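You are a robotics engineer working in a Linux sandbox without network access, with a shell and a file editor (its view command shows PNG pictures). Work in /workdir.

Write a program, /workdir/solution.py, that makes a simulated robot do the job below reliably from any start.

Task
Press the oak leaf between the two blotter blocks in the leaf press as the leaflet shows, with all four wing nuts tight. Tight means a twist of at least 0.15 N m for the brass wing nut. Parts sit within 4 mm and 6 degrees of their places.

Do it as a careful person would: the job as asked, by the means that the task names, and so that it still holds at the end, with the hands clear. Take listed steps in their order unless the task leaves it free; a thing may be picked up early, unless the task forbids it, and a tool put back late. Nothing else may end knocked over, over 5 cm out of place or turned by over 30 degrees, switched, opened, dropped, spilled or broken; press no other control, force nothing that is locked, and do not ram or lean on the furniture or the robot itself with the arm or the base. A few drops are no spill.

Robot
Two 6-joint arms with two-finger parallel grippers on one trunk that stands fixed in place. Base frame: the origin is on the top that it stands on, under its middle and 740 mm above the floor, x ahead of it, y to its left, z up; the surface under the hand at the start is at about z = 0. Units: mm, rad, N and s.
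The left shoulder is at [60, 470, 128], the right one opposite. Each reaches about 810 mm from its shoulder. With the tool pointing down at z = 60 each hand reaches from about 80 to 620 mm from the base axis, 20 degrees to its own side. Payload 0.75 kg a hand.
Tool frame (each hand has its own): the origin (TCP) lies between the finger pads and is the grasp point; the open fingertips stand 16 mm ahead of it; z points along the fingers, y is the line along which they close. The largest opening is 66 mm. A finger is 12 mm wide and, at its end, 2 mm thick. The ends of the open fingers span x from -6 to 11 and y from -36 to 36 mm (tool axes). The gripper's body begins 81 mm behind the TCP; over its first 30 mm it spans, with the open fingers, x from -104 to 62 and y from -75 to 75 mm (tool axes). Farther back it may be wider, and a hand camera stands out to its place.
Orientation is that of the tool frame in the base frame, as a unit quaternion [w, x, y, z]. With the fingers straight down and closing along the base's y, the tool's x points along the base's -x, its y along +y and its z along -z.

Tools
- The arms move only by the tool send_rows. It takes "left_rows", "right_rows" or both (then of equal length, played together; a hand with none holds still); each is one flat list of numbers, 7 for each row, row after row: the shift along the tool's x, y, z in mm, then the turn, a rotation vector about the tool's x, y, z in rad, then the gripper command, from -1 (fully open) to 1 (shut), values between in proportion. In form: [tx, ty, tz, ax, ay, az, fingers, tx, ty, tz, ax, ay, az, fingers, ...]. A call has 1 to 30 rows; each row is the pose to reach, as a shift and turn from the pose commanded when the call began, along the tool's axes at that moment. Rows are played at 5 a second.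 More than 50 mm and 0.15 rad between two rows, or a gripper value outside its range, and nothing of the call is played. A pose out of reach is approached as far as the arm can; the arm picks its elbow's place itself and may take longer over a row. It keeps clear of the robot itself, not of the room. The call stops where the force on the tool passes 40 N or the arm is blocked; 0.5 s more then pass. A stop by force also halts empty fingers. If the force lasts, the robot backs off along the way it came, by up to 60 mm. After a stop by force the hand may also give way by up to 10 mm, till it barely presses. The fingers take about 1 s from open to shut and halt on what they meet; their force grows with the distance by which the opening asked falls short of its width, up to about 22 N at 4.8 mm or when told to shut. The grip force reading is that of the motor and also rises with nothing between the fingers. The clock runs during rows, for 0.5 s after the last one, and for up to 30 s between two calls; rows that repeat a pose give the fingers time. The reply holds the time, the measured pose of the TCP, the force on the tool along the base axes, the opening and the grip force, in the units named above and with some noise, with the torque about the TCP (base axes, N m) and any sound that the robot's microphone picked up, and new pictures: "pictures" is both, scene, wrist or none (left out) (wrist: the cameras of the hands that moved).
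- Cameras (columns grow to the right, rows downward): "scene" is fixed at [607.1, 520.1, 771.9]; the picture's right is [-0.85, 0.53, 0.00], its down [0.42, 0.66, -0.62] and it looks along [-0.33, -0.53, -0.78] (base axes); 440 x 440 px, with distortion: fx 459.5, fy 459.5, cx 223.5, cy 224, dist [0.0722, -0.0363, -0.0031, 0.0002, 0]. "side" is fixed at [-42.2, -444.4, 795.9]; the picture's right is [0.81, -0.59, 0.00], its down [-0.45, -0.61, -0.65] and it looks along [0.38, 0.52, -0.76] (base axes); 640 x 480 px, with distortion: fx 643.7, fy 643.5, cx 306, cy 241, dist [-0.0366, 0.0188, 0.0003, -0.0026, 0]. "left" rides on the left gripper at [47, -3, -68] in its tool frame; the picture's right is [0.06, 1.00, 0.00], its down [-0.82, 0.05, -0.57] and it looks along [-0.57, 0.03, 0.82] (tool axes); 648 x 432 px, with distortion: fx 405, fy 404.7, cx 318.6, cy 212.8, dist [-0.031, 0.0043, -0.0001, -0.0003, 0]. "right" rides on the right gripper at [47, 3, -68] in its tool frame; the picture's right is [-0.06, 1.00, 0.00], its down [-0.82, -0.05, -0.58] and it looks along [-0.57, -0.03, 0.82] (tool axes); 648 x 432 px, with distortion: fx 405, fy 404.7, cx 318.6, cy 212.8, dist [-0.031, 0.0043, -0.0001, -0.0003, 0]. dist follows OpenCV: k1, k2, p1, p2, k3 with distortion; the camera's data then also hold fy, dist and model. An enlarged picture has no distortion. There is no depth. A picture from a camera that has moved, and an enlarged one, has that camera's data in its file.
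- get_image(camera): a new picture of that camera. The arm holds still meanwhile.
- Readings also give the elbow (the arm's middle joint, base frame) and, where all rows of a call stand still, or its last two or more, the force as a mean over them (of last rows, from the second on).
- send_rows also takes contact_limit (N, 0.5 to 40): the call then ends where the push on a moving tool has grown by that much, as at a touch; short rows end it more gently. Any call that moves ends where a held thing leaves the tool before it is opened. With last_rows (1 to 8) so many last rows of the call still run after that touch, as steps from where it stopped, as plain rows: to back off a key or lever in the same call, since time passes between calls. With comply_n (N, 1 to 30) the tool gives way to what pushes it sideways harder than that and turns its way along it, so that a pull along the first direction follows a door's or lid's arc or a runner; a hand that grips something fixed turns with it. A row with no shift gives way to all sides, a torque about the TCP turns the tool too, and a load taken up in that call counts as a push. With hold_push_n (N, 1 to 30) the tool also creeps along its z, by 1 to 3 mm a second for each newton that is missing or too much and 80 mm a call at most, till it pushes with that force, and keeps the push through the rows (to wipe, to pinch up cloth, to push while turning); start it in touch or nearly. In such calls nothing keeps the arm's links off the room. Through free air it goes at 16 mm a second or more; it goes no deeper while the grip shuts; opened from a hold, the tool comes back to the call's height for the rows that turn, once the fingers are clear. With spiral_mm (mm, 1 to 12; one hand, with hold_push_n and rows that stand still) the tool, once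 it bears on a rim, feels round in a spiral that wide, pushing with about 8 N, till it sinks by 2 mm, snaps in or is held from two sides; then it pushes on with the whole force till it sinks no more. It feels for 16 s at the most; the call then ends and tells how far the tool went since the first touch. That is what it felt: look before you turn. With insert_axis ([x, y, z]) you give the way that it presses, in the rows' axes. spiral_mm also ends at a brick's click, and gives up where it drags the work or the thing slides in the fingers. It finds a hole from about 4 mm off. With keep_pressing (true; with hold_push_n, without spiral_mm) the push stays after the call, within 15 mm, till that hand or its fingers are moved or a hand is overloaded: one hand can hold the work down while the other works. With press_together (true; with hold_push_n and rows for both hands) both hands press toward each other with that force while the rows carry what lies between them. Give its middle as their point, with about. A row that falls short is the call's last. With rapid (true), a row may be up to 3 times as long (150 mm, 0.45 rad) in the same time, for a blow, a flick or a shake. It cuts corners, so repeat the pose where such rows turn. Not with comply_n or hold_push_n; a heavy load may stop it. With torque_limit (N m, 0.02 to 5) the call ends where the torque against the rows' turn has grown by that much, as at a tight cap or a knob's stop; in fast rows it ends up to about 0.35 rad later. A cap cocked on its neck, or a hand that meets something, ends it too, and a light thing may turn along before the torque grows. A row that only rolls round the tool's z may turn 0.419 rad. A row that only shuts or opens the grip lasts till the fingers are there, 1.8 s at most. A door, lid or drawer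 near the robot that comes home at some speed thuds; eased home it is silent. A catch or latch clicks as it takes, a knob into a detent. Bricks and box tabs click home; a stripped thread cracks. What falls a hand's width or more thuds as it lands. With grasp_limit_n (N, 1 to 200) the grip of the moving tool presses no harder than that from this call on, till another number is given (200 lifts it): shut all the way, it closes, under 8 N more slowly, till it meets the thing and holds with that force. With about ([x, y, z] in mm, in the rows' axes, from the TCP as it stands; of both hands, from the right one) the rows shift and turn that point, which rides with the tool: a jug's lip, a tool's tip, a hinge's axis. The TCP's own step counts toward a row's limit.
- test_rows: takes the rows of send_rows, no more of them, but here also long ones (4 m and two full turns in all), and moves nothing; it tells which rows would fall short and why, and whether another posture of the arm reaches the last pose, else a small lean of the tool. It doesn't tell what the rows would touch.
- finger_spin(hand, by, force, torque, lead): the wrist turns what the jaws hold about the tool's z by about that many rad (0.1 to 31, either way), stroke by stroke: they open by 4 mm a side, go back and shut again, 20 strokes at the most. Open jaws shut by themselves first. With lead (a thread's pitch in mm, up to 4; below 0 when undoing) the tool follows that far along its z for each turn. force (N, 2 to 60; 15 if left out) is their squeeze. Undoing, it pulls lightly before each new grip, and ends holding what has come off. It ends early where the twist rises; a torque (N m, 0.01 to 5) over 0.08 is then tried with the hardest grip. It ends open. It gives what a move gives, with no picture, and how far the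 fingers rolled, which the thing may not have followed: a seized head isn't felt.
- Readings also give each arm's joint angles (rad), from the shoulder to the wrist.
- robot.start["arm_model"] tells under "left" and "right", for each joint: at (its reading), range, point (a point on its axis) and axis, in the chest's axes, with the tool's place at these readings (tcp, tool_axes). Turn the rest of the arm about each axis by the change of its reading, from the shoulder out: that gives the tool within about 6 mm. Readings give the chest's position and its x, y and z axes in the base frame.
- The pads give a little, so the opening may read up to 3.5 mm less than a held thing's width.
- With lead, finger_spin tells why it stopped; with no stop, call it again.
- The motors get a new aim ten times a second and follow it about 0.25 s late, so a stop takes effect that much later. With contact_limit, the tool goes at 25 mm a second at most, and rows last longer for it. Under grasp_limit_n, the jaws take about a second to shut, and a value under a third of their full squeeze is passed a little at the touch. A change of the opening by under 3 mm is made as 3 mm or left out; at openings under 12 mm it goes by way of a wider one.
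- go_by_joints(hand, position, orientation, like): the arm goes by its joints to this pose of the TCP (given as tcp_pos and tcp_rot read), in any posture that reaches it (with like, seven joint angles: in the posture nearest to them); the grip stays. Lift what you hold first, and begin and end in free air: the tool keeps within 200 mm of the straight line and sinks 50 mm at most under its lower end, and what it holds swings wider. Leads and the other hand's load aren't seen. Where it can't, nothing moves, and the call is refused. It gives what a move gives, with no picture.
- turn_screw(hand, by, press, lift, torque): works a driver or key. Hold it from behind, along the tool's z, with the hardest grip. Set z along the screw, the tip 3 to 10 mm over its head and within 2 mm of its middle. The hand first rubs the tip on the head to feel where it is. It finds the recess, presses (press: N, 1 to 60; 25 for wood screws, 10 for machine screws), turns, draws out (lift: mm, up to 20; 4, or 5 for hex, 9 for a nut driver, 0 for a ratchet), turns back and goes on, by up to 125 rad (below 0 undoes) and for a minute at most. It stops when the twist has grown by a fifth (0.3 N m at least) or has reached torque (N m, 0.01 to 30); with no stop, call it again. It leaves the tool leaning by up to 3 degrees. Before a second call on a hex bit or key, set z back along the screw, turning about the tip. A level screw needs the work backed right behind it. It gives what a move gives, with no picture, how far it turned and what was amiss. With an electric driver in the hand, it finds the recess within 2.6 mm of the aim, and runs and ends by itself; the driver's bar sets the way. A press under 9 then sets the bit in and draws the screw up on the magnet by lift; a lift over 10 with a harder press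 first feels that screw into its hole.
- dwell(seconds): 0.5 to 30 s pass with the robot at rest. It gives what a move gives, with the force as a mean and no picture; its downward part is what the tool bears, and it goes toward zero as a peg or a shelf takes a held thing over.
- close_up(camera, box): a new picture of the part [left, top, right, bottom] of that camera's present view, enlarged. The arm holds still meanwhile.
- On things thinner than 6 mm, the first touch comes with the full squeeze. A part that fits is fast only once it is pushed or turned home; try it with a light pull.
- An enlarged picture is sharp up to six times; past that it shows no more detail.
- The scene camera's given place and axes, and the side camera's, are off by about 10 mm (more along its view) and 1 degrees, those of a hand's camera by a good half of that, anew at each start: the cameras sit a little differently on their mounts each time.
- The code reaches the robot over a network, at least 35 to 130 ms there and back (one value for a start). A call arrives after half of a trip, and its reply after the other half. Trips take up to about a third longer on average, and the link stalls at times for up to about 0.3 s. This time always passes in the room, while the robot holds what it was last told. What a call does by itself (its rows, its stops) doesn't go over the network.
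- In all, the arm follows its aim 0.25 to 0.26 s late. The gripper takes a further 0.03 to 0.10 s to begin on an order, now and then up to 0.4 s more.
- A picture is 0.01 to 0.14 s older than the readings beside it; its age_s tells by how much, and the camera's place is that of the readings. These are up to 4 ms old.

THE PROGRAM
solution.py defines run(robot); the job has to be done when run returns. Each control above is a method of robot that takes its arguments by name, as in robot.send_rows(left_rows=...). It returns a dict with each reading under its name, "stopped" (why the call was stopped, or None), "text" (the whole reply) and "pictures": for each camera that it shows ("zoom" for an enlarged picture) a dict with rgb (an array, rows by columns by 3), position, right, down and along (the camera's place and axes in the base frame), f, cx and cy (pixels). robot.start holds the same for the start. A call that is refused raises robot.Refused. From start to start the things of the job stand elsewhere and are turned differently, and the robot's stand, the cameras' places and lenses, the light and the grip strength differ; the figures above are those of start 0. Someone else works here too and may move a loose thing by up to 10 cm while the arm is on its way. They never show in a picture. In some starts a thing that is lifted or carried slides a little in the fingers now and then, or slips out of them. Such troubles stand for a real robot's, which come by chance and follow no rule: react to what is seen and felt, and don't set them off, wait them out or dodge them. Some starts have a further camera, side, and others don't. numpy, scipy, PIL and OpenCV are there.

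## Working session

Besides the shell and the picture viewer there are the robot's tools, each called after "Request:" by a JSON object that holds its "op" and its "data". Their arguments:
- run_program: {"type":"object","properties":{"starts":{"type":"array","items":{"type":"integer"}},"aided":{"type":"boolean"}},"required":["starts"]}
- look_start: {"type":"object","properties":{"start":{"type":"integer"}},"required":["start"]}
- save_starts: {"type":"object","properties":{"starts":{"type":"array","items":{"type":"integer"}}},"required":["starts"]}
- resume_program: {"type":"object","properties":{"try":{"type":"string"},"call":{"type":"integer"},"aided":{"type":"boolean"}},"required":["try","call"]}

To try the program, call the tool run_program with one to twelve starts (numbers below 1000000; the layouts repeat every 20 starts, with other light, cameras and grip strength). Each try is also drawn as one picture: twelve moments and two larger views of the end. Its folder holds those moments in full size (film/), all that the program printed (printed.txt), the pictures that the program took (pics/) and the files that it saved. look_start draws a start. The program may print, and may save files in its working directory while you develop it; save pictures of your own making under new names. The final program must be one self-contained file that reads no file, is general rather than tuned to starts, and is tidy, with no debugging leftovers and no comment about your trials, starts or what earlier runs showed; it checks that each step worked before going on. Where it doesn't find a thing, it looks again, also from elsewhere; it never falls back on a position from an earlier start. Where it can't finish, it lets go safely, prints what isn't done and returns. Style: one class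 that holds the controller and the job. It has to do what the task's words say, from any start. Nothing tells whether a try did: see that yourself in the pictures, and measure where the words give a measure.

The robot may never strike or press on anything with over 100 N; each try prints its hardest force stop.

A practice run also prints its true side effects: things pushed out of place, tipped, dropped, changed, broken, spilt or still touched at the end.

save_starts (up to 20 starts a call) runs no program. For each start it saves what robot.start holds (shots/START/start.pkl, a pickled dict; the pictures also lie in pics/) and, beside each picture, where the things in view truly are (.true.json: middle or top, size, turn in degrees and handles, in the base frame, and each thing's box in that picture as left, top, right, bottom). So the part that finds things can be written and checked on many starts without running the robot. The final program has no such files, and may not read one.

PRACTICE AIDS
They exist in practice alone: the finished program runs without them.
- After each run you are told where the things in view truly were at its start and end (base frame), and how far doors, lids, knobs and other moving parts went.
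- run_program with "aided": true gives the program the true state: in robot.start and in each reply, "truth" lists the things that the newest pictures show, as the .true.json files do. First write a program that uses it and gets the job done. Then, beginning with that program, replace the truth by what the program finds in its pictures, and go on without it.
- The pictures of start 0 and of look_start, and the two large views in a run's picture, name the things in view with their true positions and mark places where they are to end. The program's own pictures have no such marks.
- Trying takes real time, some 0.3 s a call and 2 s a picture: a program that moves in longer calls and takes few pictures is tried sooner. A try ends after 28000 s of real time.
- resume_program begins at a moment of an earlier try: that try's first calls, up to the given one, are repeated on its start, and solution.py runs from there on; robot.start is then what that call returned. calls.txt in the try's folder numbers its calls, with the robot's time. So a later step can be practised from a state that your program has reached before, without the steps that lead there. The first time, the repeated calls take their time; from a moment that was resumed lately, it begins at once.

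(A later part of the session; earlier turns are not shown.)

Request:
{"op": "run_program", "data": {"starts": [21,22,23,26,27,32,34,35]}}

```text
start 21: the program ran to its end; ended at 936 s after 536 calls; force stops 0; side effects: none; picture: runs/049_start21/film.png
truly, at the start (base frame, mm): leaf press base middle [247.0, 94.0, 40.0], turned -55.0 degrees; blotter block middle [217.0, 313.0, 26.0], turned -91.0 degrees; blotter block middle [397.0, 310.0, 26.0], turned -91.0 degrees; orange oak leaf middle [307.0, 317.0, 22.0], turned -91.0 degrees; press top plate middle [230.0, -162.0, 43.0], turned -91.0 degrees; brass wing nut middle [335.0, -124.0, 20.0], turned -91.0 degrees; brass wing nut middle [405.0, -125.0, 20.0], turned -91.0 degrees; brass wing nut middle [334.0, -204.0, 20.0], turned -91.0 degrees; brass wing nut middle [404.0, -205.0, 20.0], turned -91.0 degrees; press parts board middle [309.0, 77.0, 11.0], turned -91.0 degrees; leaf press leaflet middle [575.0, 35.0, 133.0], turned -90.0 degrees
truly, at the end (base frame, mm): leaf press base middle [247.0, 94.0, 40.0], turned -55.0 degrees; blotter block middle [246.0, 95.0, 44.0], turned -56.0 degrees; blotter block middle [247.0, 94.0, 33.0], turned -55.0 degrees; orange oak leaf middle [244.0, 98.0, 39.0], turned -55.0 degrees; press top plate middle [247.0, 95.0, 72.0], turned -55.0 degrees; brass wing nut middle [228.0, 189.0, 78.0], turned 63.0 degrees; brass wing nut middle [164.0, 145.0, 79.0], turned -131.0 degrees; brass wing nut middle [330.0, 44.0, 78.0], turned -115.0 degrees; brass wing nut middle [266.0, -1.0, 79.0], turned -173.0 degrees; striped runner middle [341.0, 529.0, 15.0], its own corners [[341.0, 505.0, 1.0], [194.0, 578.0, 25.0], [211.0, 447.0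, 1.0], [498.0, 497.0, 1.0]], 25% lying open; press parts board middle [309.0, 77.0, 11.0], turned -91.0 degrees; leaf press leaflet middle [575.0, 35.0, 133.0], turned -90.0 degrees
Trying again: dropped leaf
Trying again: dropped wing nut
Trying again: dropped wing nut
Trying again: dropped wing nut
The leaf is pressed.

start 22: the program ran to its end; ended at 1511 s after 884 calls; force stops 0; side effects: none; picture: runs/049_start22/film.png
truly, at the start (base frame, mm): leaf press base middle [250.0, 85.0, 40.0], turned -7.0 degrees; blotter block middle [215.0, 255.0, 26.0], turned -90.0 degrees; blotter block middle [395.0, 256.0, 26.0], turned -90.0 degrees; orange oak leaf middle [305.0, 260.0, 22.0], turned -90.0 degrees; press top plate middle [238.0, -220.0, 43.0], turned -90.0 degrees; brass wing nut middle [342.0, -180.0, 20.0], turned -90.0 degrees; brass wing nut middle [390.0, -185.0, 16.0], turned 26.0 degrees; brass wing nut middle [354.0, -243.0, 16.0], turned 94.0 degrees; brass wing nut middle [413.0, -259.0, 20.0], turned -90.0 degrees; press parts board middle [311.0, 20.0, 11.0], turned -90.0 degrees; leaf press leaflet middle [569.0, -44.0, 133.0], turned -89.0 degrees; striped runner middle [341.0, 480.0, 15.0], its own corners [[341.0, 455.0, 1.0], [194.0, 528.0, 25.0], [211.0, 397.0, 1.0], [498.0, 448.0, 1.0]], 25% lying open
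truly, at the end (base frame, mm): leaf press base middle [252.0, 84.0, 40.0], turned -7.0 degrees; blotter block middle [252.0, 84.0, 44.0], turned -8.0 degrees; blotter block middle [252.0, 83.0, 33.0], turned -8.0 degrees; orange oak leaf middle [248.0, 85.0, 39.0], turned -7.0 degrees; press top plate middle [252.0, 84.0, 72.0], turned -8.0 degrees; brass wing nut middle [159.0, 56.0, 79.0], turned -159.0 degrees; brass wing nut middle [168.0, 134.0, 78.0], turned 53.0 degrees; brass wing nut middle [335.0, 34.0, 79.0], turned 63.0 degrees; brass wing nut middle [345.0, 111.0, 78.0], turned -110.0 degrees; striped runner middle [341.0, 480.0, 15.0], its own corners [[341.0, 455.0, 1.0], [194.0, 528.0, 25.0], [211.0, 397.0, 1.0], [498.0, 448.0, 1.0]], 25% lying open; press parts board middle [311.0, 20.0, 11.0], turned -90.0 degrees; leaf press leaflet middle [569.0, -44.0, 133.0], turned -89.0 degrees
Trying again: dropped lower blotter
Trying again: dropped leaf
Trying again: the leaf does not sit in its place
Trying again: the fingers missed the leaf
Trying again: the left arm was stopped: stopped in row 2 (left hand): the held thing left the tool; the commanded pose is now the measured one
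Trying again: the fingers missed the leaf
Trying again: the lower blotter does not sit in its place
Trying again: dropped lower blotter
Trying again: the left arm was stopped: stopped in row 21 (left hand): the held thing left the tool; the commanded pose is now the measured one
Trying again: the left arm was stopped: stopped in row 13 (left hand): the held thing left the tool; the commanded pose is now the measured one
Trying again: dropped leaf
Trying again: dropped top plate
Trying again: the fingers missed the wing nut
The leaf is pressed.

start 23: the program ran to its end; ended at 497 s after 239 calls; force stops 5, the hardest at 53 N; side effects: none; picture: runs/049_start23/film.png
truly, at the start (base frame, mm): leaf press base middle [298.0, 115.0, 40.0], turned -29.0 degrees; blotter block middle [260.0, 320.0, 26.0], turned -90.0 degrees; blotter block middle [440.0, 320.0, 26.0], turned -90.0 degrees; orange oak leaf middle [350.0, 325.0, 22.0], turned -90.0 degrees; press top plate middle [280.0, -155.0, 43.0], turned -90.0 degrees; brass wing nut middle [385.0, -115.0, 20.0], turned -90.0 degrees; brass wing nut middle [455.0, -115.0, 20.0], turned -90.0 degrees; brass wing nut middle [395.0, -192.0, 16.0], turned -108.0 degrees; brass wing nut middle [455.0, -195.0, 20.0], turned -90.0 degrees; press parts board middle [355.0, 85.0, 11.0], turned -90.0 degrees; leaf press leaflet middle [619.0, 58.0, 133.0], turned -91.0 degrees
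truly, at the end (base frame, mm): leaf press base middle [296.0, 109.0, 40.0], turned -28.0 degrees; blotter block middle [295.0, 109.0, 34.0], turned -29.0 degrees; blotter block middle [440.0, 319.0, 26.0], turned -90.0 degrees; orange oak leaf middle [322.0, 187.0, 10.0], turned -27.0 degrees; press top plate middle [280.0, -156.0, 43.0], turned -90.0 degrees; brass wing nut middle [385.0, -116.0, 20.0], turned -90.0 degrees; brass wing nut middle [455.0, -116.0, 20.0], turned -90.0 degrees; brass wing nut middle [395.0, -192.0, 16.0], turned -108.0 degrees; brass wing nut middle [455.0, -196.0, 20.0], turned -90.0 degrees; striped runner middle [391.0, 579.0, 15.0], its own corners [[391.0, 555.0, 1.0], [244.0, 628.0, 25.0], [261.0, 497.0, 1.0], [548.0, 547.0, 1.0]], 25% lying open; press parts board middle [355.0, 84.0, 11.0], turned -90.0 degrees
Trying again: dropped leaf
Trying again: the fingers missed the leaf
Trying again: the fingers missed the leaf
Trying again: the left arm was stopped: stopped in row 4 (left hand): the force on the tool passed its limit at 49 N (the readings are from after the stop); the commanded pose is now the measured one
Trying again: the left arm was stopped: stopped in row 4 (left hand): the force on the tool passed its limit at 51 N (the readings are from after the stop); the commanded pose is now the measured one
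Trying again: the left arm was stopped: stopped in row 4 (left hand): the force on the tool passed its limit at 49 N (the readings are from after the stop); the commanded pose is now the measured one
Trying again: the left arm was stopped: stopped in row 4 (left hand): the force on the tool passed its limit at 53 N (the readings are from after the stop); the commanded pose is now the measured one
Trying again: the left arm was stopped: stopped in row 4 (left hand): the force on the tool passed its limit at 46 N (the readings are from after the stop); the commanded pose is now the measured one
Not done: the leaf is not in the press; the upper blotter is not in the press; the top plate is not in the press; 4 wing nuts are not tight

start 26: the program ran to its end; ended at 1108 s after 635 calls; force stops 0; side effects: none; picture: runs/049_start26/film.png
truly, at the start (base frame, mm): leaf press base middle [245.0, -1.0, 40.0], turned 31.0 degrees; blotter block middle [210.0, 220.0, 26.0], turned -90.0 degrees; blotter block middle [390.0, 220.0, 26.0], turned -90.0 degrees; orange oak leaf middle [300.0, 225.0, 22.0], turned -90.0 degrees; press top plate middle [230.0, -255.0, 43.0], turned -90.0 degrees; brass wing nut middle [345.0, -225.0, 15.0], turned 96.0 degrees; brass wing nut middle [416.0, -207.0, 16.0], turned -70.0 degrees; brass wing nut middle [335.0, -295.0, 20.0], turned -90.0 degrees; brass wing nut middle [414.0, -280.0, 16.0], turned -104.0 degrees; press parts board middle [305.0, -15.0, 11.0], turned -90.0 degrees; leaf press leaflet middle [564.0, -4.0, 133.0], turned -91.0 degrees
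truly, at the end (base frame, mm): leaf press base middle [246.0, -1.0, 40.0], turned 31.0 degrees; blotter block middle [246.0, -3.0, 44.0], turned -150.0 degrees; blotter block middle [244.0, -3.0, 33.0], turned -149.0 degrees; orange oak leaf middle [250.0, -1.0, 39.0], turned -149.0 degrees; press top plate middle [247.0, -2.0, 72.0], turned -150.0 degrees; brass wing nut middle [342.0, 11.0, 79.0], turned 64.0 degrees; brass wing nut middle [302.0, 78.0, 78.0], turned -114.0 degrees; brass wing nut middle [189.0, -80.0, 79.0], turned -168.0 degrees; brass wing nut middle [149.0, -13.0, 78.0], turned 20.0 degrees; striped runner middle [341.0, 480.0, 15.0], its own corners [[341.0, 455.0, 1.0], [194.0, 528.0, 25.0], [211.0, 397.0, 1.0], [498.0, 448.0, 1.0]], 25% lying open; press parts board middle [305.0, -15.0, 11.0], turned -90.0 degrees
Trying again: the upper blotter has moved
Trying again: dropped upper blotter
Trying again: the upper blotter does not sit in its place
Trying again: dropped top plate
Trying again: dropped wing nut
Trying again: dropped wing nut
The leaf is pressed.

start 27: the program ran to its end; ended at 974 s after 550 calls; force stops 0; side effects: none; picture: runs/049_start27/film.png
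truly, at the start (base frame, mm): leaf press base middle [262.0, -49.0, 40.0], turned 174.0 degrees; blotter block middle [216.0, 228.0, 26.0], turned -92.0 degrees; blotter block middle [396.0, 223.0, 26.0], turned -92.0 degrees; orange oak leaf middle [306.0, 231.0, 22.0], turned -92.0 degrees; press top plate middle [221.0, -247.0, 43.0], turned -92.0 degrees; brass wing nut middle [313.0, -204.0, 16.0], turned -17.0 degrees; brass wing nut middle [398.0, -212.0, 20.0], turned -92.0 degrees; brass wing nut middle [325.0, -290.0, 20.0], turned -92.0 degrees; brass wing nut middle [392.0, -304.0, 16.0], turned 84.0 degrees; press parts board middle [304.0, -10.0, 11.0], turned -92.0 degrees; leaf press leaflet middle [571.0, -54.0, 133.0], turned -90.0 degrees
truly, at the end (base frame, mm): leaf press base middle [262.0, -50.0, 40.0], turned 174.0 degrees; blotter block middle [261.0, -50.0, 44.0], turned -6.0 degrees; blotter block middle [261.0, -50.0, 33.0], turned -6.0 degrees; orange oak leaf middle [267.0, -50.0, 39.0], turned 174.0 degrees; press top plate middle [262.0, -50.0, 72.0], turned 174.0 degrees; brass wing nut middle [355.0, -20.0, 79.0], turned 180.0 degrees; brass wing nut middle [178.0, -1.0, 79.0], turned 17.0 degrees; brass wing nut middle [170.0, -79.0, 78.0], turned -164.0 degrees; brass wing nut middle [347.0, -98.0, 78.0], turned 174.0 degrees; striped runner middle [341.0, 479.0, 15.0], its own corners [[341.0, 455.0, 1.0], [194.0, 528.0, 25.0], [211.0, 397.0, 1.0], [498.0, 447.0, 1.0]], 25% lying open; press parts board middle [304.0, -9.0, 11.0], turned -92.0 degrees; leaf press leaflet middle [571.0, -54.0, 133.0], turned -90.0 degrees
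Trying again: dropped leaf
Trying again: dropped top plate
Trying again: the right arm was stopped: stopped in row 28 (right hand): the held thing left the tool; the commanded pose is now the measured one
Trying again: dropped wing nut
Trying again: dropped wing nut
Trying again: dropped wing nut
The leaf is pressed.

start 32: the program crashed; ended at 1136 s after 607 calls; force stops 0; side effects: none; picture: runs/049_start32/film.png
truly, at the start (base frame, mm): leaf press base middle [323.0, -81.0, 40.0], turned 179.0 degrees; blotter block middle [259.0, 175.0, 26.0], turned -90.0 degrees; blotter block middle [439.0, 177.0, 26.0], turned -90.0 degrees; orange oak leaf middle [349.0, 181.0, 22.0], turned -90.0 degrees; press top plate middle [283.0, -299.0, 43.0], turned -90.0 degrees; brass wing nut middle [388.0, -258.0, 20.0], turned -90.0 degrees; brass wing nut middle [458.0, -258.0, 20.0], turned -90.0 degrees; brass wing nut middle [374.0, -317.0, 16.0], turned -37.0 degrees; brass wing nut middle [459.0, -338.0, 20.0], turned -90.0 degrees; striped runner middle [391.0, 429.0, 15.0], its own corners [[391.0, 405.0, 1.0], [244.0, 478.0, 25.0], [261.0, 347.0, 1.0], [548.0, 397.0, 1.0]], 25% lying open; press parts board middle [356.0, -59.0, 11.0], turned -90.0 degrees; leaf press leaflet middle [619.0, -40.0, 133.0], turned -92.0 degrees
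truly, at the end (base frame, mm): leaf press base middle [323.0, -81.0, 40.0], turned 179.0 degrees; blotter block middle [258.0, 169.0, 26.0], turned 90.0 degrees; blotter block middle [439.0, 177.0, 26.0], turned -90.0 degrees; orange oak leaf middle [349.0, 181.0, 22.0], turned -90.0 degrees; press top plate middle [283.0, -299.0, 43.0], turned -90.0 degrees; brass wing nut middle [388.0, -258.0, 20.0], turned -90.0 degrees; brass wing nut middle [458.0, -258.0, 20.0], turned -90.0 degrees; brass wing nut middle [374.0, -317.0, 16.0], turned -37.0 degrees; brass wing nut middle [459.0, -338.0, 20.0], turned -90.0 degrees; press parts board middle [356.0, -59.0, 11.0], turned -90.0 degrees; striped runner middle [391.0, 429.0, 15.0], its own corners [[391.0, 405.0, 1.0], [244.0, 478.0, 25.0], [261.0, 347.0, 1.0], [548.0, 397.0, 1.0]], 25% lying open; leaf press leaflet middle [619.0, -40.0, 133.0], turned -92.0 degrees
Trying again: the press is not where it was
Trying again: the press is not where it was
Trying again: dropped lower blotter
Trying again: the fingers missed the lower blotter
Trying again: the press is not where it was
Trying again: the fingers missed the lower blotter
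Trying again: the fingers missed the lower blotter
Trying again: the press is not where it was
Trying again: the press is not where it was
Trying again: the press is not where it was
Trying again: the press is not where it was
Trying again: the press is not where it was
Trying again: the press is not where it was
Trying again: the press is not where it was
Trying again: the press is not where it was
Traceback (most recent call last):
  File "solution.py", line 1841, in run
    try: J.run()
         ~~~~~^^
  File "solution.py", line 1735, in run
    self.checkpoint(step, in_a_row)
    ~~~~~~~~~~~~~~~^^^^^^^^^^^^^^^^
  File "solution.py", line 1793, in checkpoint
    if s.robot.t>CAP or s.troubles>MOST: raise RuntimeError('dev cap')
                                         ^^^^^^^^^^^^^^^^^^^^^^^^^^^^^
RuntimeError: dev cap

start 34: the program ran to its end; ended at 1107 s after 664 calls; force stops 0; side effects: none; picture: runs/049_start34/film.png
truly, at the start (base frame, mm): leaf press base middle [295.0, 74.0, 40.0], turned 14.0 degrees; blotter block middle [263.0, 282.0, 26.0], turned -90.0 degrees; blotter block middle [443.0, 282.0, 26.0], turned -90.0 degrees; orange oak leaf middle [353.0, 287.0, 22.0], turned -90.0 degrees; press top plate middle [284.0, -193.0, 43.0], turned -90.0 degrees; brass wing nut middle [388.0, -153.0, 20.0], turned -90.0 degrees; brass wing nut middle [458.0, -153.0, 20.0], turned -90.0 degrees; brass wing nut middle [381.0, -222.0, 16.0], turned -79.0 degrees; brass wing nut middle [444.0, -220.0, 16.0], turned -172.0 degrees; press parts board middle [358.0, 47.0, 11.0], turned -90.0 degrees; leaf press leaflet middle [623.0, 29.0, 133.0], turned -91.0 degrees
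truly, at the end (base frame, mm): leaf press base middle [295.0, 74.0, 40.0], turned 14.0 degrees; blotter block middle [294.0, 75.0, 33.0], turned 13.0 degrees; blotter block middle [294.0, 74.0, 44.0], turned 14.0 degrees; orange oak leaf middle [290.0, 72.0, 39.0], turned 14.0 degrees; press top plate middle [294.0, 74.0, 72.0], turned -166.0 degrees; brass wing nut middle [218.0, 14.0, 79.0], turned -166.0 degrees; brass wing nut middle [199.0, 90.0, 78.0], turned -127.0 degrees; brass wing nut middle [372.0, 133.0, 78.0], turned -106.0 degrees; brass wing nut middle [390.0, 57.0, 79.0], turned 71.0 degrees; striped runner middle [391.0, 529.0, 15.0], its own corners [[391.0, 505.0, 1.0], [244.0, 578.0, 25.0], [261.0, 447.0, 1.0], [548.0, 497.0, 1.0]], 25% lying open; press parts board middle [358.0, 47.0, 11.0], turned -90.0 degrees
Trying again: dropped upper blotter
Trying again: the upper blotter does not sit in its place
Trying again: the left arm was stopped: stopped in row 23 (left hand): the held thing left the tool; the commanded pose is now the measured one
Trying again: dropped wing nut
Trying again: a wing nut is not where it was
Trying again: the fingers missed the wing nut
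Trying again: dropped wing nut
The leaf is pressed.

start 35: the program ran to its end; ended at 958 s after 546 calls; force stops 0; side effects: none; picture: runs/049_start35/film.png
truly, at the start (base frame, mm): leaf press base middle [347.0, 24.0, 40.0], turned -11.0 degrees; blotter block middle [261.0, 298.0, 26.0], turned -90.0 degrees; blotter block middle [441.0, 296.0, 26.0], turned -90.0 degrees; orange oak leaf middle [352.0, 302.0, 22.0], turned -90.0 degrees; press top plate middle [278.0, -177.0, 43.0], turned -90.0 degrees; brass wing nut middle [366.0, -133.0, 16.0], turned -11.0 degrees; brass wing nut middle [454.0, -139.0, 20.0], turned -90.0 degrees; brass wing nut middle [383.0, -218.0, 20.0], turned -90.0 degrees; brass wing nut middle [453.0, -219.0, 20.0], turned -90.0 degrees; press parts board middle [355.0, 62.0, 11.0], turned -90.0 degrees; leaf press leaflet middle [620.0, 100.0, 133.0], turned -89.0 degrees
truly, at the end (base frame, mm): leaf press base middle [315.0, 21.0, 40.0], turned -10.0 degrees; blotter block middle [315.0, 21.0, 33.0], turned -10.0 degrees; blotter block middle [314.0, 24.0, 44.0], turned -10.0 degrees; orange oak leaf middle [311.0, 24.0, 39.0], turned -10.0 degrees; press top plate middle [316.0, 22.0, 72.0], turned -10.0 degrees; brass wing nut middle [409.0, 44.0, 78.0], turned 71.0 degrees; brass wing nut middle [234.0, 75.0, 78.0], turned -124.0 degrees; brass wing nut middle [220.0, -1.0, 79.0], turned -167.0 degrees; brass wing nut middle [396.0, -32.0, 79.0], turned 177.0 degrees; striped runner middle [391.0, 529.0, 15.0], its own corners [[391.0, 505.0, 1.0], [244.0, 578.0, 25.0], [261.0, 447.0, 1.0], [548.0, 497.0, 1.0]], 25% lying open; press parts board middle [355.0, 62.0, 11.0],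 turned -90.0 degrees; leaf press leaflet middle [620.0, 100.0, 133.0], turned -89.0 degrees
Trying again: dropped top plate
Trying again: dropped wing nut
Trying again: dropped wing nut
Trying again: a wing nut sits askew in the fingers
The leaf is pressed.
```

```bash
cd /workdir && wc -l p*.py dev/*.py && ls runs | tail -20 && cat p5_control.py
```

```text
   162 p1_geom.py
   275 p2_vision.py
   182 p3_models.py
    24 p4_space.py
   307 p5_control.py
   369 p6_job.py
   427 p7_nuts.py
    14 dev/an1.py
    20 dev/an2.py
    30 dev/an3.py
    27 dev/an4.py
    53 dev/an5.py
    20 dev/an6.py
    32 dev/an7.py
    30 dev/an8.py
     9 dev/an9.py
    33 dev/base0.py
     4 dev/build.py
     2 dev/ed.py
    25 dev/kin.py
    28 dev/lib.py
    13 dev/mont.py
   224 dev/p5_old.py
    61 dev/p6_old.py
    13 dev/t1.py
    12 dev/t2.py
    16 dev/t3.py
    48 dev/t4.py
     4 dev/t5.py
     8 dev/t6.py
    14 dev/t7.py
    13 dev/t8.py
     4 dev/tail_a.py
    21 dev/tail_ctl.py
    65 dev/tail_dev.py
    21 dev/tail_drop.py
     4 dev/tail_run.py
    12 dev/turns.py
     7 dev/tx.py
   101 dev/vis0.py
  2734 total
043_start6
043_start9
044_start4
045_start4
046_start0
046_start10
046_start11
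046_start18
046_start6
046_start7
047_start6
048_start6
049_start21
049_start22
049_start23
049_start26
049_start27
049_start32
049_start34
049_start35


class Trouble(Exception):
    """A step did not work."""


class LeafPress:
    """The controller of both arms and the job."""

    def __init__(self, robot):
        self.robot = robot
        self.arms = self.left, self.right = [make_arm(name, robot.start) for name in ("left", "right")]
        self.calibrated = False
        self.base = None  # the pose of the press base
        self.parts = [make_blotter("lower blotter"), make_leaf(), make_blotter("upper blotter"), make_plate()]
        self.stack = []  # those of the flat parts that are in the press
        self.doubt = False  # whether something went wrong since the stack was last checked
        self.loose = []  # the nuts that were seen lying about
        self.fallen = []  # the places where nuts fell
        self.missed = []  # the tool's poses in the vain tries to pick up a nut
        self.mounted = {}  # for each stud with a nut, the nut's pose in the base's frame
        self.turned = [0.] * 4  # and how far that nut has been turned on
        self.rota, self.tight = [0, 2, 1, 3], set()  # the order of tightening, and the nuts that hold
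        self.wall = 465.  # the leaflet's foot is beyond this x

    # ------------------------------------------------------------------------- controller

    def tool(self, arm):
        """The true pose of the tool."""
        return forward(arm, arm.q + arm.offset)

    def read(self, reply, arm):
        w, *xyz = reply[arm.name + "_tcp_rot"]
        T = pose(reply[arm.name + "_tcp_pos"], Rotation.from_quat([*xyz, w]).as_matrix())
        arm.q = inverse(arm, T, np.array(reply[arm.name + "_joint angles"])[JOINTS] * arm.sign)
        arm.gap, arm.twist = reply[arm.name + "_finger_gap"], reply[arm.name + "_wrist_torque"][2]
        return reply

    def anchor(self, arm):
        """Command a known pose that keeps the arm where it is, for later rows to count from."""
        arm.command = arm.q + droop(arm, arm.q)[0]
        T = forward(arm, arm.command)
        *xyz, w = Rotation.from_matrix(T[:3, :3]).as_quat().tolist()
        self.read(self.robot.go_by_joints(hand=arm.name, position=T[:3, 3].tolist(), orientation=[w, *xyz],
                                          like=np.insert(arm.command * arm.sign, 2, 0).tolist()), arm)

    def play(self, arm, rows, **options):
        """Send rows of a shift, a turn and the fingers' opening, and tell why they stopped."""
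        rows = np.array(rows, float)
        rows[:, 6] = np.clip((33 - rows[:, 6]) / 33.8, -1, 1)
        reply = self.robot.send_rows(**{arm.name + "_rows": rows.ravel().tolist()}, **options)
        self.read(reply, arm)
        return reply["stopped"] or ("out of reach" if "out of reach" in reply["text"] else None)

    def send(self, arm, commands, **options):
        """Send joint commands as rows, with more rows in between where a step is too long."""
        chain = [arm.command]
        for command in commands:
            step = untwist(inv(forward(arm, chain[-1])) @ forward(arm, command))
            count = int(max(norm(step[:3]) / 46, norm(step[3:]) / .14)) + 1
            chain += list(np.linspace(chain[-1], command, count + 1)[1:])
        for first in range(1, len(chain), 30):
            origin, part = inv(forward(arm, arm.command)), chain[first:first + 30]
            stopped = self.play(arm, [[*untwist(origin @ forward(arm, command)), arm.opening]
                                      for command in part], **options)
            if stopped:
                raise Trouble(f"the {arm.name} arm was stopped: {stopped}")
            arm.command = part[-1]

    def move(self, arm, *goals, speed=1.):
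        """Go along straight lines through these true poses, making up for the joints' friction."""
        held, slack = arm.q + arm.offset, arm.command - arm.q - droop(arm, arm.q)[0]
        commands = []
        for q in route(arm, held, goals, speed):
            middle, band = droop(arm, q)
            moving = abs(q - held) > 1.5e-3
            slack = np.where(moving, np.sign(q - held) * band, np.clip(slack, -band, band))
            held = np.where(moving, q, held)
            commands.append(allowed(arm, q - arm.offset + middle + slack, .03))
        arm.parked = False
        self.send(arm, commands)

    def roll(self, arm, angle, step=.4, **options):
        """Turn the hand about its own axis, and tell whether it was stopped."""
        angles = np.linspace(0, angle, int(abs(angle) / step) + 2)[1:]
        stopped = self.play(arm, [[0, 0, 0, 0, 0, a, arm.opening] for a in angles], **options)
        arm.command = arm.command + angle * ROLL
        if stopped:
            self.anchor(arm)
        return stopped

    def lift(self, arm, height, speed=.5):
        self.move(arm, shift(z=height) @ self.tool(arm), speed=speed)

    def trim(self, arm, goal, tolerance):
        """Take out the last millimetres sideways with the wrist, whose joints stick least."""
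        def miss(q):
            T = forward(arm, q + arm.offset)
            return np.r_[goal[:2, 3] - T[:2, 3], 60 * yaw_of(goal @ inv(T))]

        command = arm.q + droop(arm, arm.q)[0]
        for attempt in range(5):
            error = miss(arm.q)
            if attempt and norm(error) < tolerance:
                break
            J = np.transpose([error - miss(arm.q + d) for d in np.eye(6)[3:] * 1e-4]) / 1e-4
            command = command + np.r_[0, 0, 0, np.linalg.solve(J.T @ J + 100 * np.eye(3), J.T @ error)]
            self.send(arm, [command])
            self.send(arm, [command] * 2)

    def approach(self, arm, goal, tolerance=.5):
        """Come down to a pose slowly and exactly."""
        if self.tool(arm)[2, 3] > goal[2, 3] + 22:
            self.move(arm, shift(z=14) @ goal)
        self.move(arm, goal, speed=.3)
        if tolerance:
            self.trim(arm, goal, tolerance)

    def sink(self, arm, goal, height, push):
        """Come down the last millimetres by the shoulder alone, so as not to stray sideways."""
        per_mm = SHOULDER / norm((goal[:3, 3] - arm.shoulder)[:2])
        self.approach(arm, forward(arm, inverse(arm, goal, arm.q) - height * per_mm), .4)
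        LOG(" hover", untwist(inv(goal) @ self.tool(arm)) * [1, 1, 1, 57, 57, 57])
        way = droop(arm, arm.q)[1] * SHOULDER + (self.tool(arm)[2, 3] - goal[2, 3] + push) * per_mm
        self.send(arm, np.linspace(arm.command, arm.command + way, int(height + push) + 2)[1:])
        LOG(" sunk", untwist(inv(goal) @ self.tool(arm)) * [1, 1, 1, 57, 57, 57])

    def set_gap(self, arm, opening, **options):
        arm.opening = opening
        self.send(arm, [arm.command] * 2, **options)

    # ------------------------------------------------------------------------- free space

    def top(self):
        """The pose of the uppermost face in the press."""
        return self.base @ shift(z=sum(part.thickness for part in self.stack))

    def closed(self):
        return any(part.model is plate_model for part in self.stack)

    def tip(self, stud):
        return apply(self.base, STUDS[stud] + [0, 0, STUD_HEIGHT])

    def posts(self):
        """The top and the radius of everything that sticks up."""
        nuts = [nut.T for nut in self.loose] + [self.base @ T for T in self.mounted.values()]
        posts = [(self.tip(stud), STUD_RADIUS) for stud in range(4)]
        posts += [(T[:3, 3] + [0, 0, 11], 18) for T in nuts]
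        return posts + [(apply(self.top(), [0, 0, KNOB_HEIGHT + 10]), 16)] * self.closed()

    def room(self, T, gap, floor=BOARD_TOP, load=np.zeros((0, 3))):
        """How far a hand at T and its load keep off the floor, the press, the leaflet and the pole."""
        points = np.vstack([hand_points(gap), load])
        x, y, z = apply(T, points).T
        if (x - .7 * z > self.wall).any() or (np.hypot(x + .25 * z - 10, y) < 45 + 15 * (z < 70)).any():
            return -np.inf
        distances = [z - floor]
        if self.base is not None:
            local = apply(inv(self.top()) @ T, points)
            distances.append(np.c_[abs(local[:, :2]) - [105, 55], local[:, 2]].max(1))
            distances += [np.maximum(np.hypot(x - top[0], y - top[1]) - radius, z - top[2]) - 2
                          for top, radius in self.posts()]
        return (np.min(distances, 0) - .05 * np.maximum(16 - points[:, 2], 0)).min()

    def travel(self, arm, goal):
        """Go to a pose, as low over the things on the way as is safe."""
        for other in self.arms:
            if other is not arm and not other.parked:
                self.park(other)
        self.cross(arm, goal)

    def cross(self, arm, goal):
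        here = self.tool(arm)
        load = apply(arm.load.held, arm.load.points) if arm.load else np.zeros((0, 3))
        for height in range(60, 200, 12):
            up, over = (shift(z=max(height - T[2, 3], 0)) @ T for T in (here, goal))
            if all(self.room(forward(arm, q), arm.gap, 36, load) > 11
                   for q in route(arm, inverse(arm, up, arm.q), [over], 1.5)):
                break
        self.move(arm, *[T for T, end in ((up, here), (over, goal)) if T[2, 3] > end[2, 3] + 2], goal)

    def park(self, arm):
        self.cross(arm, level(270, 340 * arm.side, 200, 0) @ DOWN)
        arm.parked = True

    # ---------------------------------------------------------------------------- looking

    def aim(self, view):
        """Put a view where the calibration says that its camera was."""
        view.tool = forward(view.arm, view.q + view.arm.offset)
        view.T = view.tool @ view.arm.camera
        return view

    def look(self, arm):
        """A view of the hand's camera, with the fingers masked."""
        view = make_view(self.robot.get_image(camera=arm.name)["pictures"][arm.name])
        axes = (view.T @ inv(arm.mount))[:3, :3]  # given more finely than in the arm's readings
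        arm.q = inverse(arm, pose(forward(arm, arm.q)[:3, 3], axes), arm.q)
        view.arm, view.q = arm, arm.q
        self.aim(view)
        return hide(view, *apply(view.tool, finger_solids(arm.gap)))

    def viewpoints(self, arm, point, distance):
        """The tool poses in reach from which the camera has this point in the middle of its view."""
        poses = []
        for yaw in np.arange(0, 2 * np.pi, np.pi / 12):
            for pitch in np.radians([-10, 0, 10, 20, 35]):
                T = level(*point, yaw) @ DOWN @ turn(y=pitch)
                T = T @ shift(*-apply(arm.camera, [0, 0, distance]))
                if stretch(arm, T) < 580 and strain(arm, T)[1] < np.inf and self.room(T, 66, 110) > 0:
                    poses.append(T)
        return poses

    def overlook(self, arm, point, distance, *views):
        """Look at a point as steeply from above as the arm can, from elsewhere than these views."""
        def cost(T):
            (q, awkward), camera = strain(arm, T), T @ arm.camera
            alike = sum(max(120 - norm(camera[:3, 3] - view.T[:3, 3]), 0) for view in views)
            return 6 * camera[2, 2] + .5 * awkward + .15 * norm(q - arm.q) + .1 * alike

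        poses = self.viewpoints(arm, point, distance)
        if poses:
            self.travel(arm, min(poses, key=cost))
        if arm.gap < 60:
            self.set_gap(arm, OPEN)
        return self.look(arm)

    # ------------------------------------------------------------------------ calibration

    def fit_fingers(self, arm):
        """Measure where the camera sits by how it sees its own fingers."""
        self.anchor(arm)
        self.set_gap(arm, OPEN)
        view = make_view(self.robot.get_image(camera=arm.name)["pictures"][arm.name])
        tool = forward(arm, arm.q)
        arm.mount = inv(tool) @ view.T
        found = best(fit([view], finger_model(arm.gap), tool, [10, 10, 12, .008, .008, .008],
                         (40, 30, 20, 12, 6, 4, 3), tool @ shift(*d))
                     for d in product((-10, 0, 10), (-8, 0, 8), (-16, -5, 5, 16)))
        if found.share < .75:
            raise Trouble(f"the {arm.name} camera does not see its fingers")
        arm.fingers_seen = inv(view.T) @ found.T, whitener(found, [.1, .1, .2, .002, .002, .002])
        arm.camera = inv(arm.fingers_seen[0])

    def sight_base(self, view, guesses):
        """The view with the base's pose as its camera sees it, in a list that may be empty."""
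        found = best(fit([view], base_model, guess, [15, 15, 15, .08, .08, .1], WIDE) for guess in guesses)
        if found is None or found.share < .8 or found.support < 110:
            return []
        if self.base is None:
            self.base = level(*found.T[:2, 3], BASE_TOP, yaw_of(found.T))
        return [(view, inv(view.T) @ found.T, whitener(found, [.3, .3, .4, .002, .002, .0015]))]

    def base_candidates(self, view):
        guesses = candidates(view, base_model, on_plane(view, view.K[:2, 2], BASE_TOP), 3)
        return guesses if self.base is None else [same_way(T, self.base) for T in guesses] + [self.base]

    def calibrate(self, sightings):
        """Fit the joints' offsets, the cameras' mounts and the base's pose to views of the base."""
        spread = np.r_[np.tile([.03, .008, .008, .05, .05, .05, 9, 9, 9, .01, .01, .01], 2), 50, 50, 1, 1]
        guess = level(*self.base[:2, 3], BASE_TOP, yaw_of(self.base))

        def residuals(x):
            for arm, values in zip(self.arms, x[:24].reshape(2, 12)):
                arm.offset, arm.camera = values[:6], arm.mount @ twist(values[6:])
            self.base = guess @ level(*x[24:])
            return np.concatenate(
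                [x / spread]
                + [arm.fingers_seen[1] @ untwist(arm.camera @ arm.fingers_seen[0]) for arm in self.arms]
                + [weights @ untwist(inv(self.base) @ self.aim(view).T @ seen)
                   for view, seen, weights in sightings])

        x = least_squares(residuals, np.zeros(len(spread)), x_scale=spread, max_nfev=8).x
        return residuals(least_squares(residuals, x, x_scale=spread, loss="soft_l1", f_scale=2,
                                       max_nfev=8).x)

    def survey(self):
        """Find the base and calibrate both arms on it."""
        self.base, sightings = None, []
        for arm in self.arms:
            self.fit_fingers(arm)
        for place in MIDDLE:
            if not sightings:
                view = self.overlook(self.left, (*place, BASE_TOP), 330)
                sightings = self.sight_base(view, self.base_candidates(view))
        if not sightings:
            raise Trouble("the press base was not found")
        views = [view]
        for arm in (self.right, self.left):
            poses = self.viewpoints(arm, self.base[:3, 3], 260)
            if not poses:
                raise Trouble("the press base is out of reach")
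            joints = np.array([strain(arm, T)[0] for T in poses]) * [1, 1, 1, 2, 2, 1]
            chosen = [np.argmin(abs(joints[:, 3]) + abs(joints[:, 5]))]
            while len(chosen) < 5:
                chosen.append(norm(joints[:, None] - joints[chosen], axis=2).min(1).argmax())
            for k in sorted(chosen, key=lambda k: joints[k, 5] * -np.sign(arm.q[5])):
                self.travel(arm, poses[k])
                views.append(self.look(arm))
                sightings += self.sight_base(views[-1], self.base_candidates(views[-1]))
        LOG("misfit0", np.sqrt(np.mean(self.calibrate(sightings)**2)), len(sightings), show(self.base))
        sightings = sum((self.sight_base(self.aim(view), [self.base]) for view in views), [])
        misfit = np.sqrt(np.mean(self.calibrate(sightings)**2))
        LOG("misfit", misfit, len(sightings), show(self.base))
        if misfit > 1.5 or min(sum(view.arm is arm for view, _, _ in sightings) for arm in self.arms) < 4:
            raise Trouble("the views of the press base do not agree")
        self.calibrated, self.origin = True, self.base[:2, 3]
```

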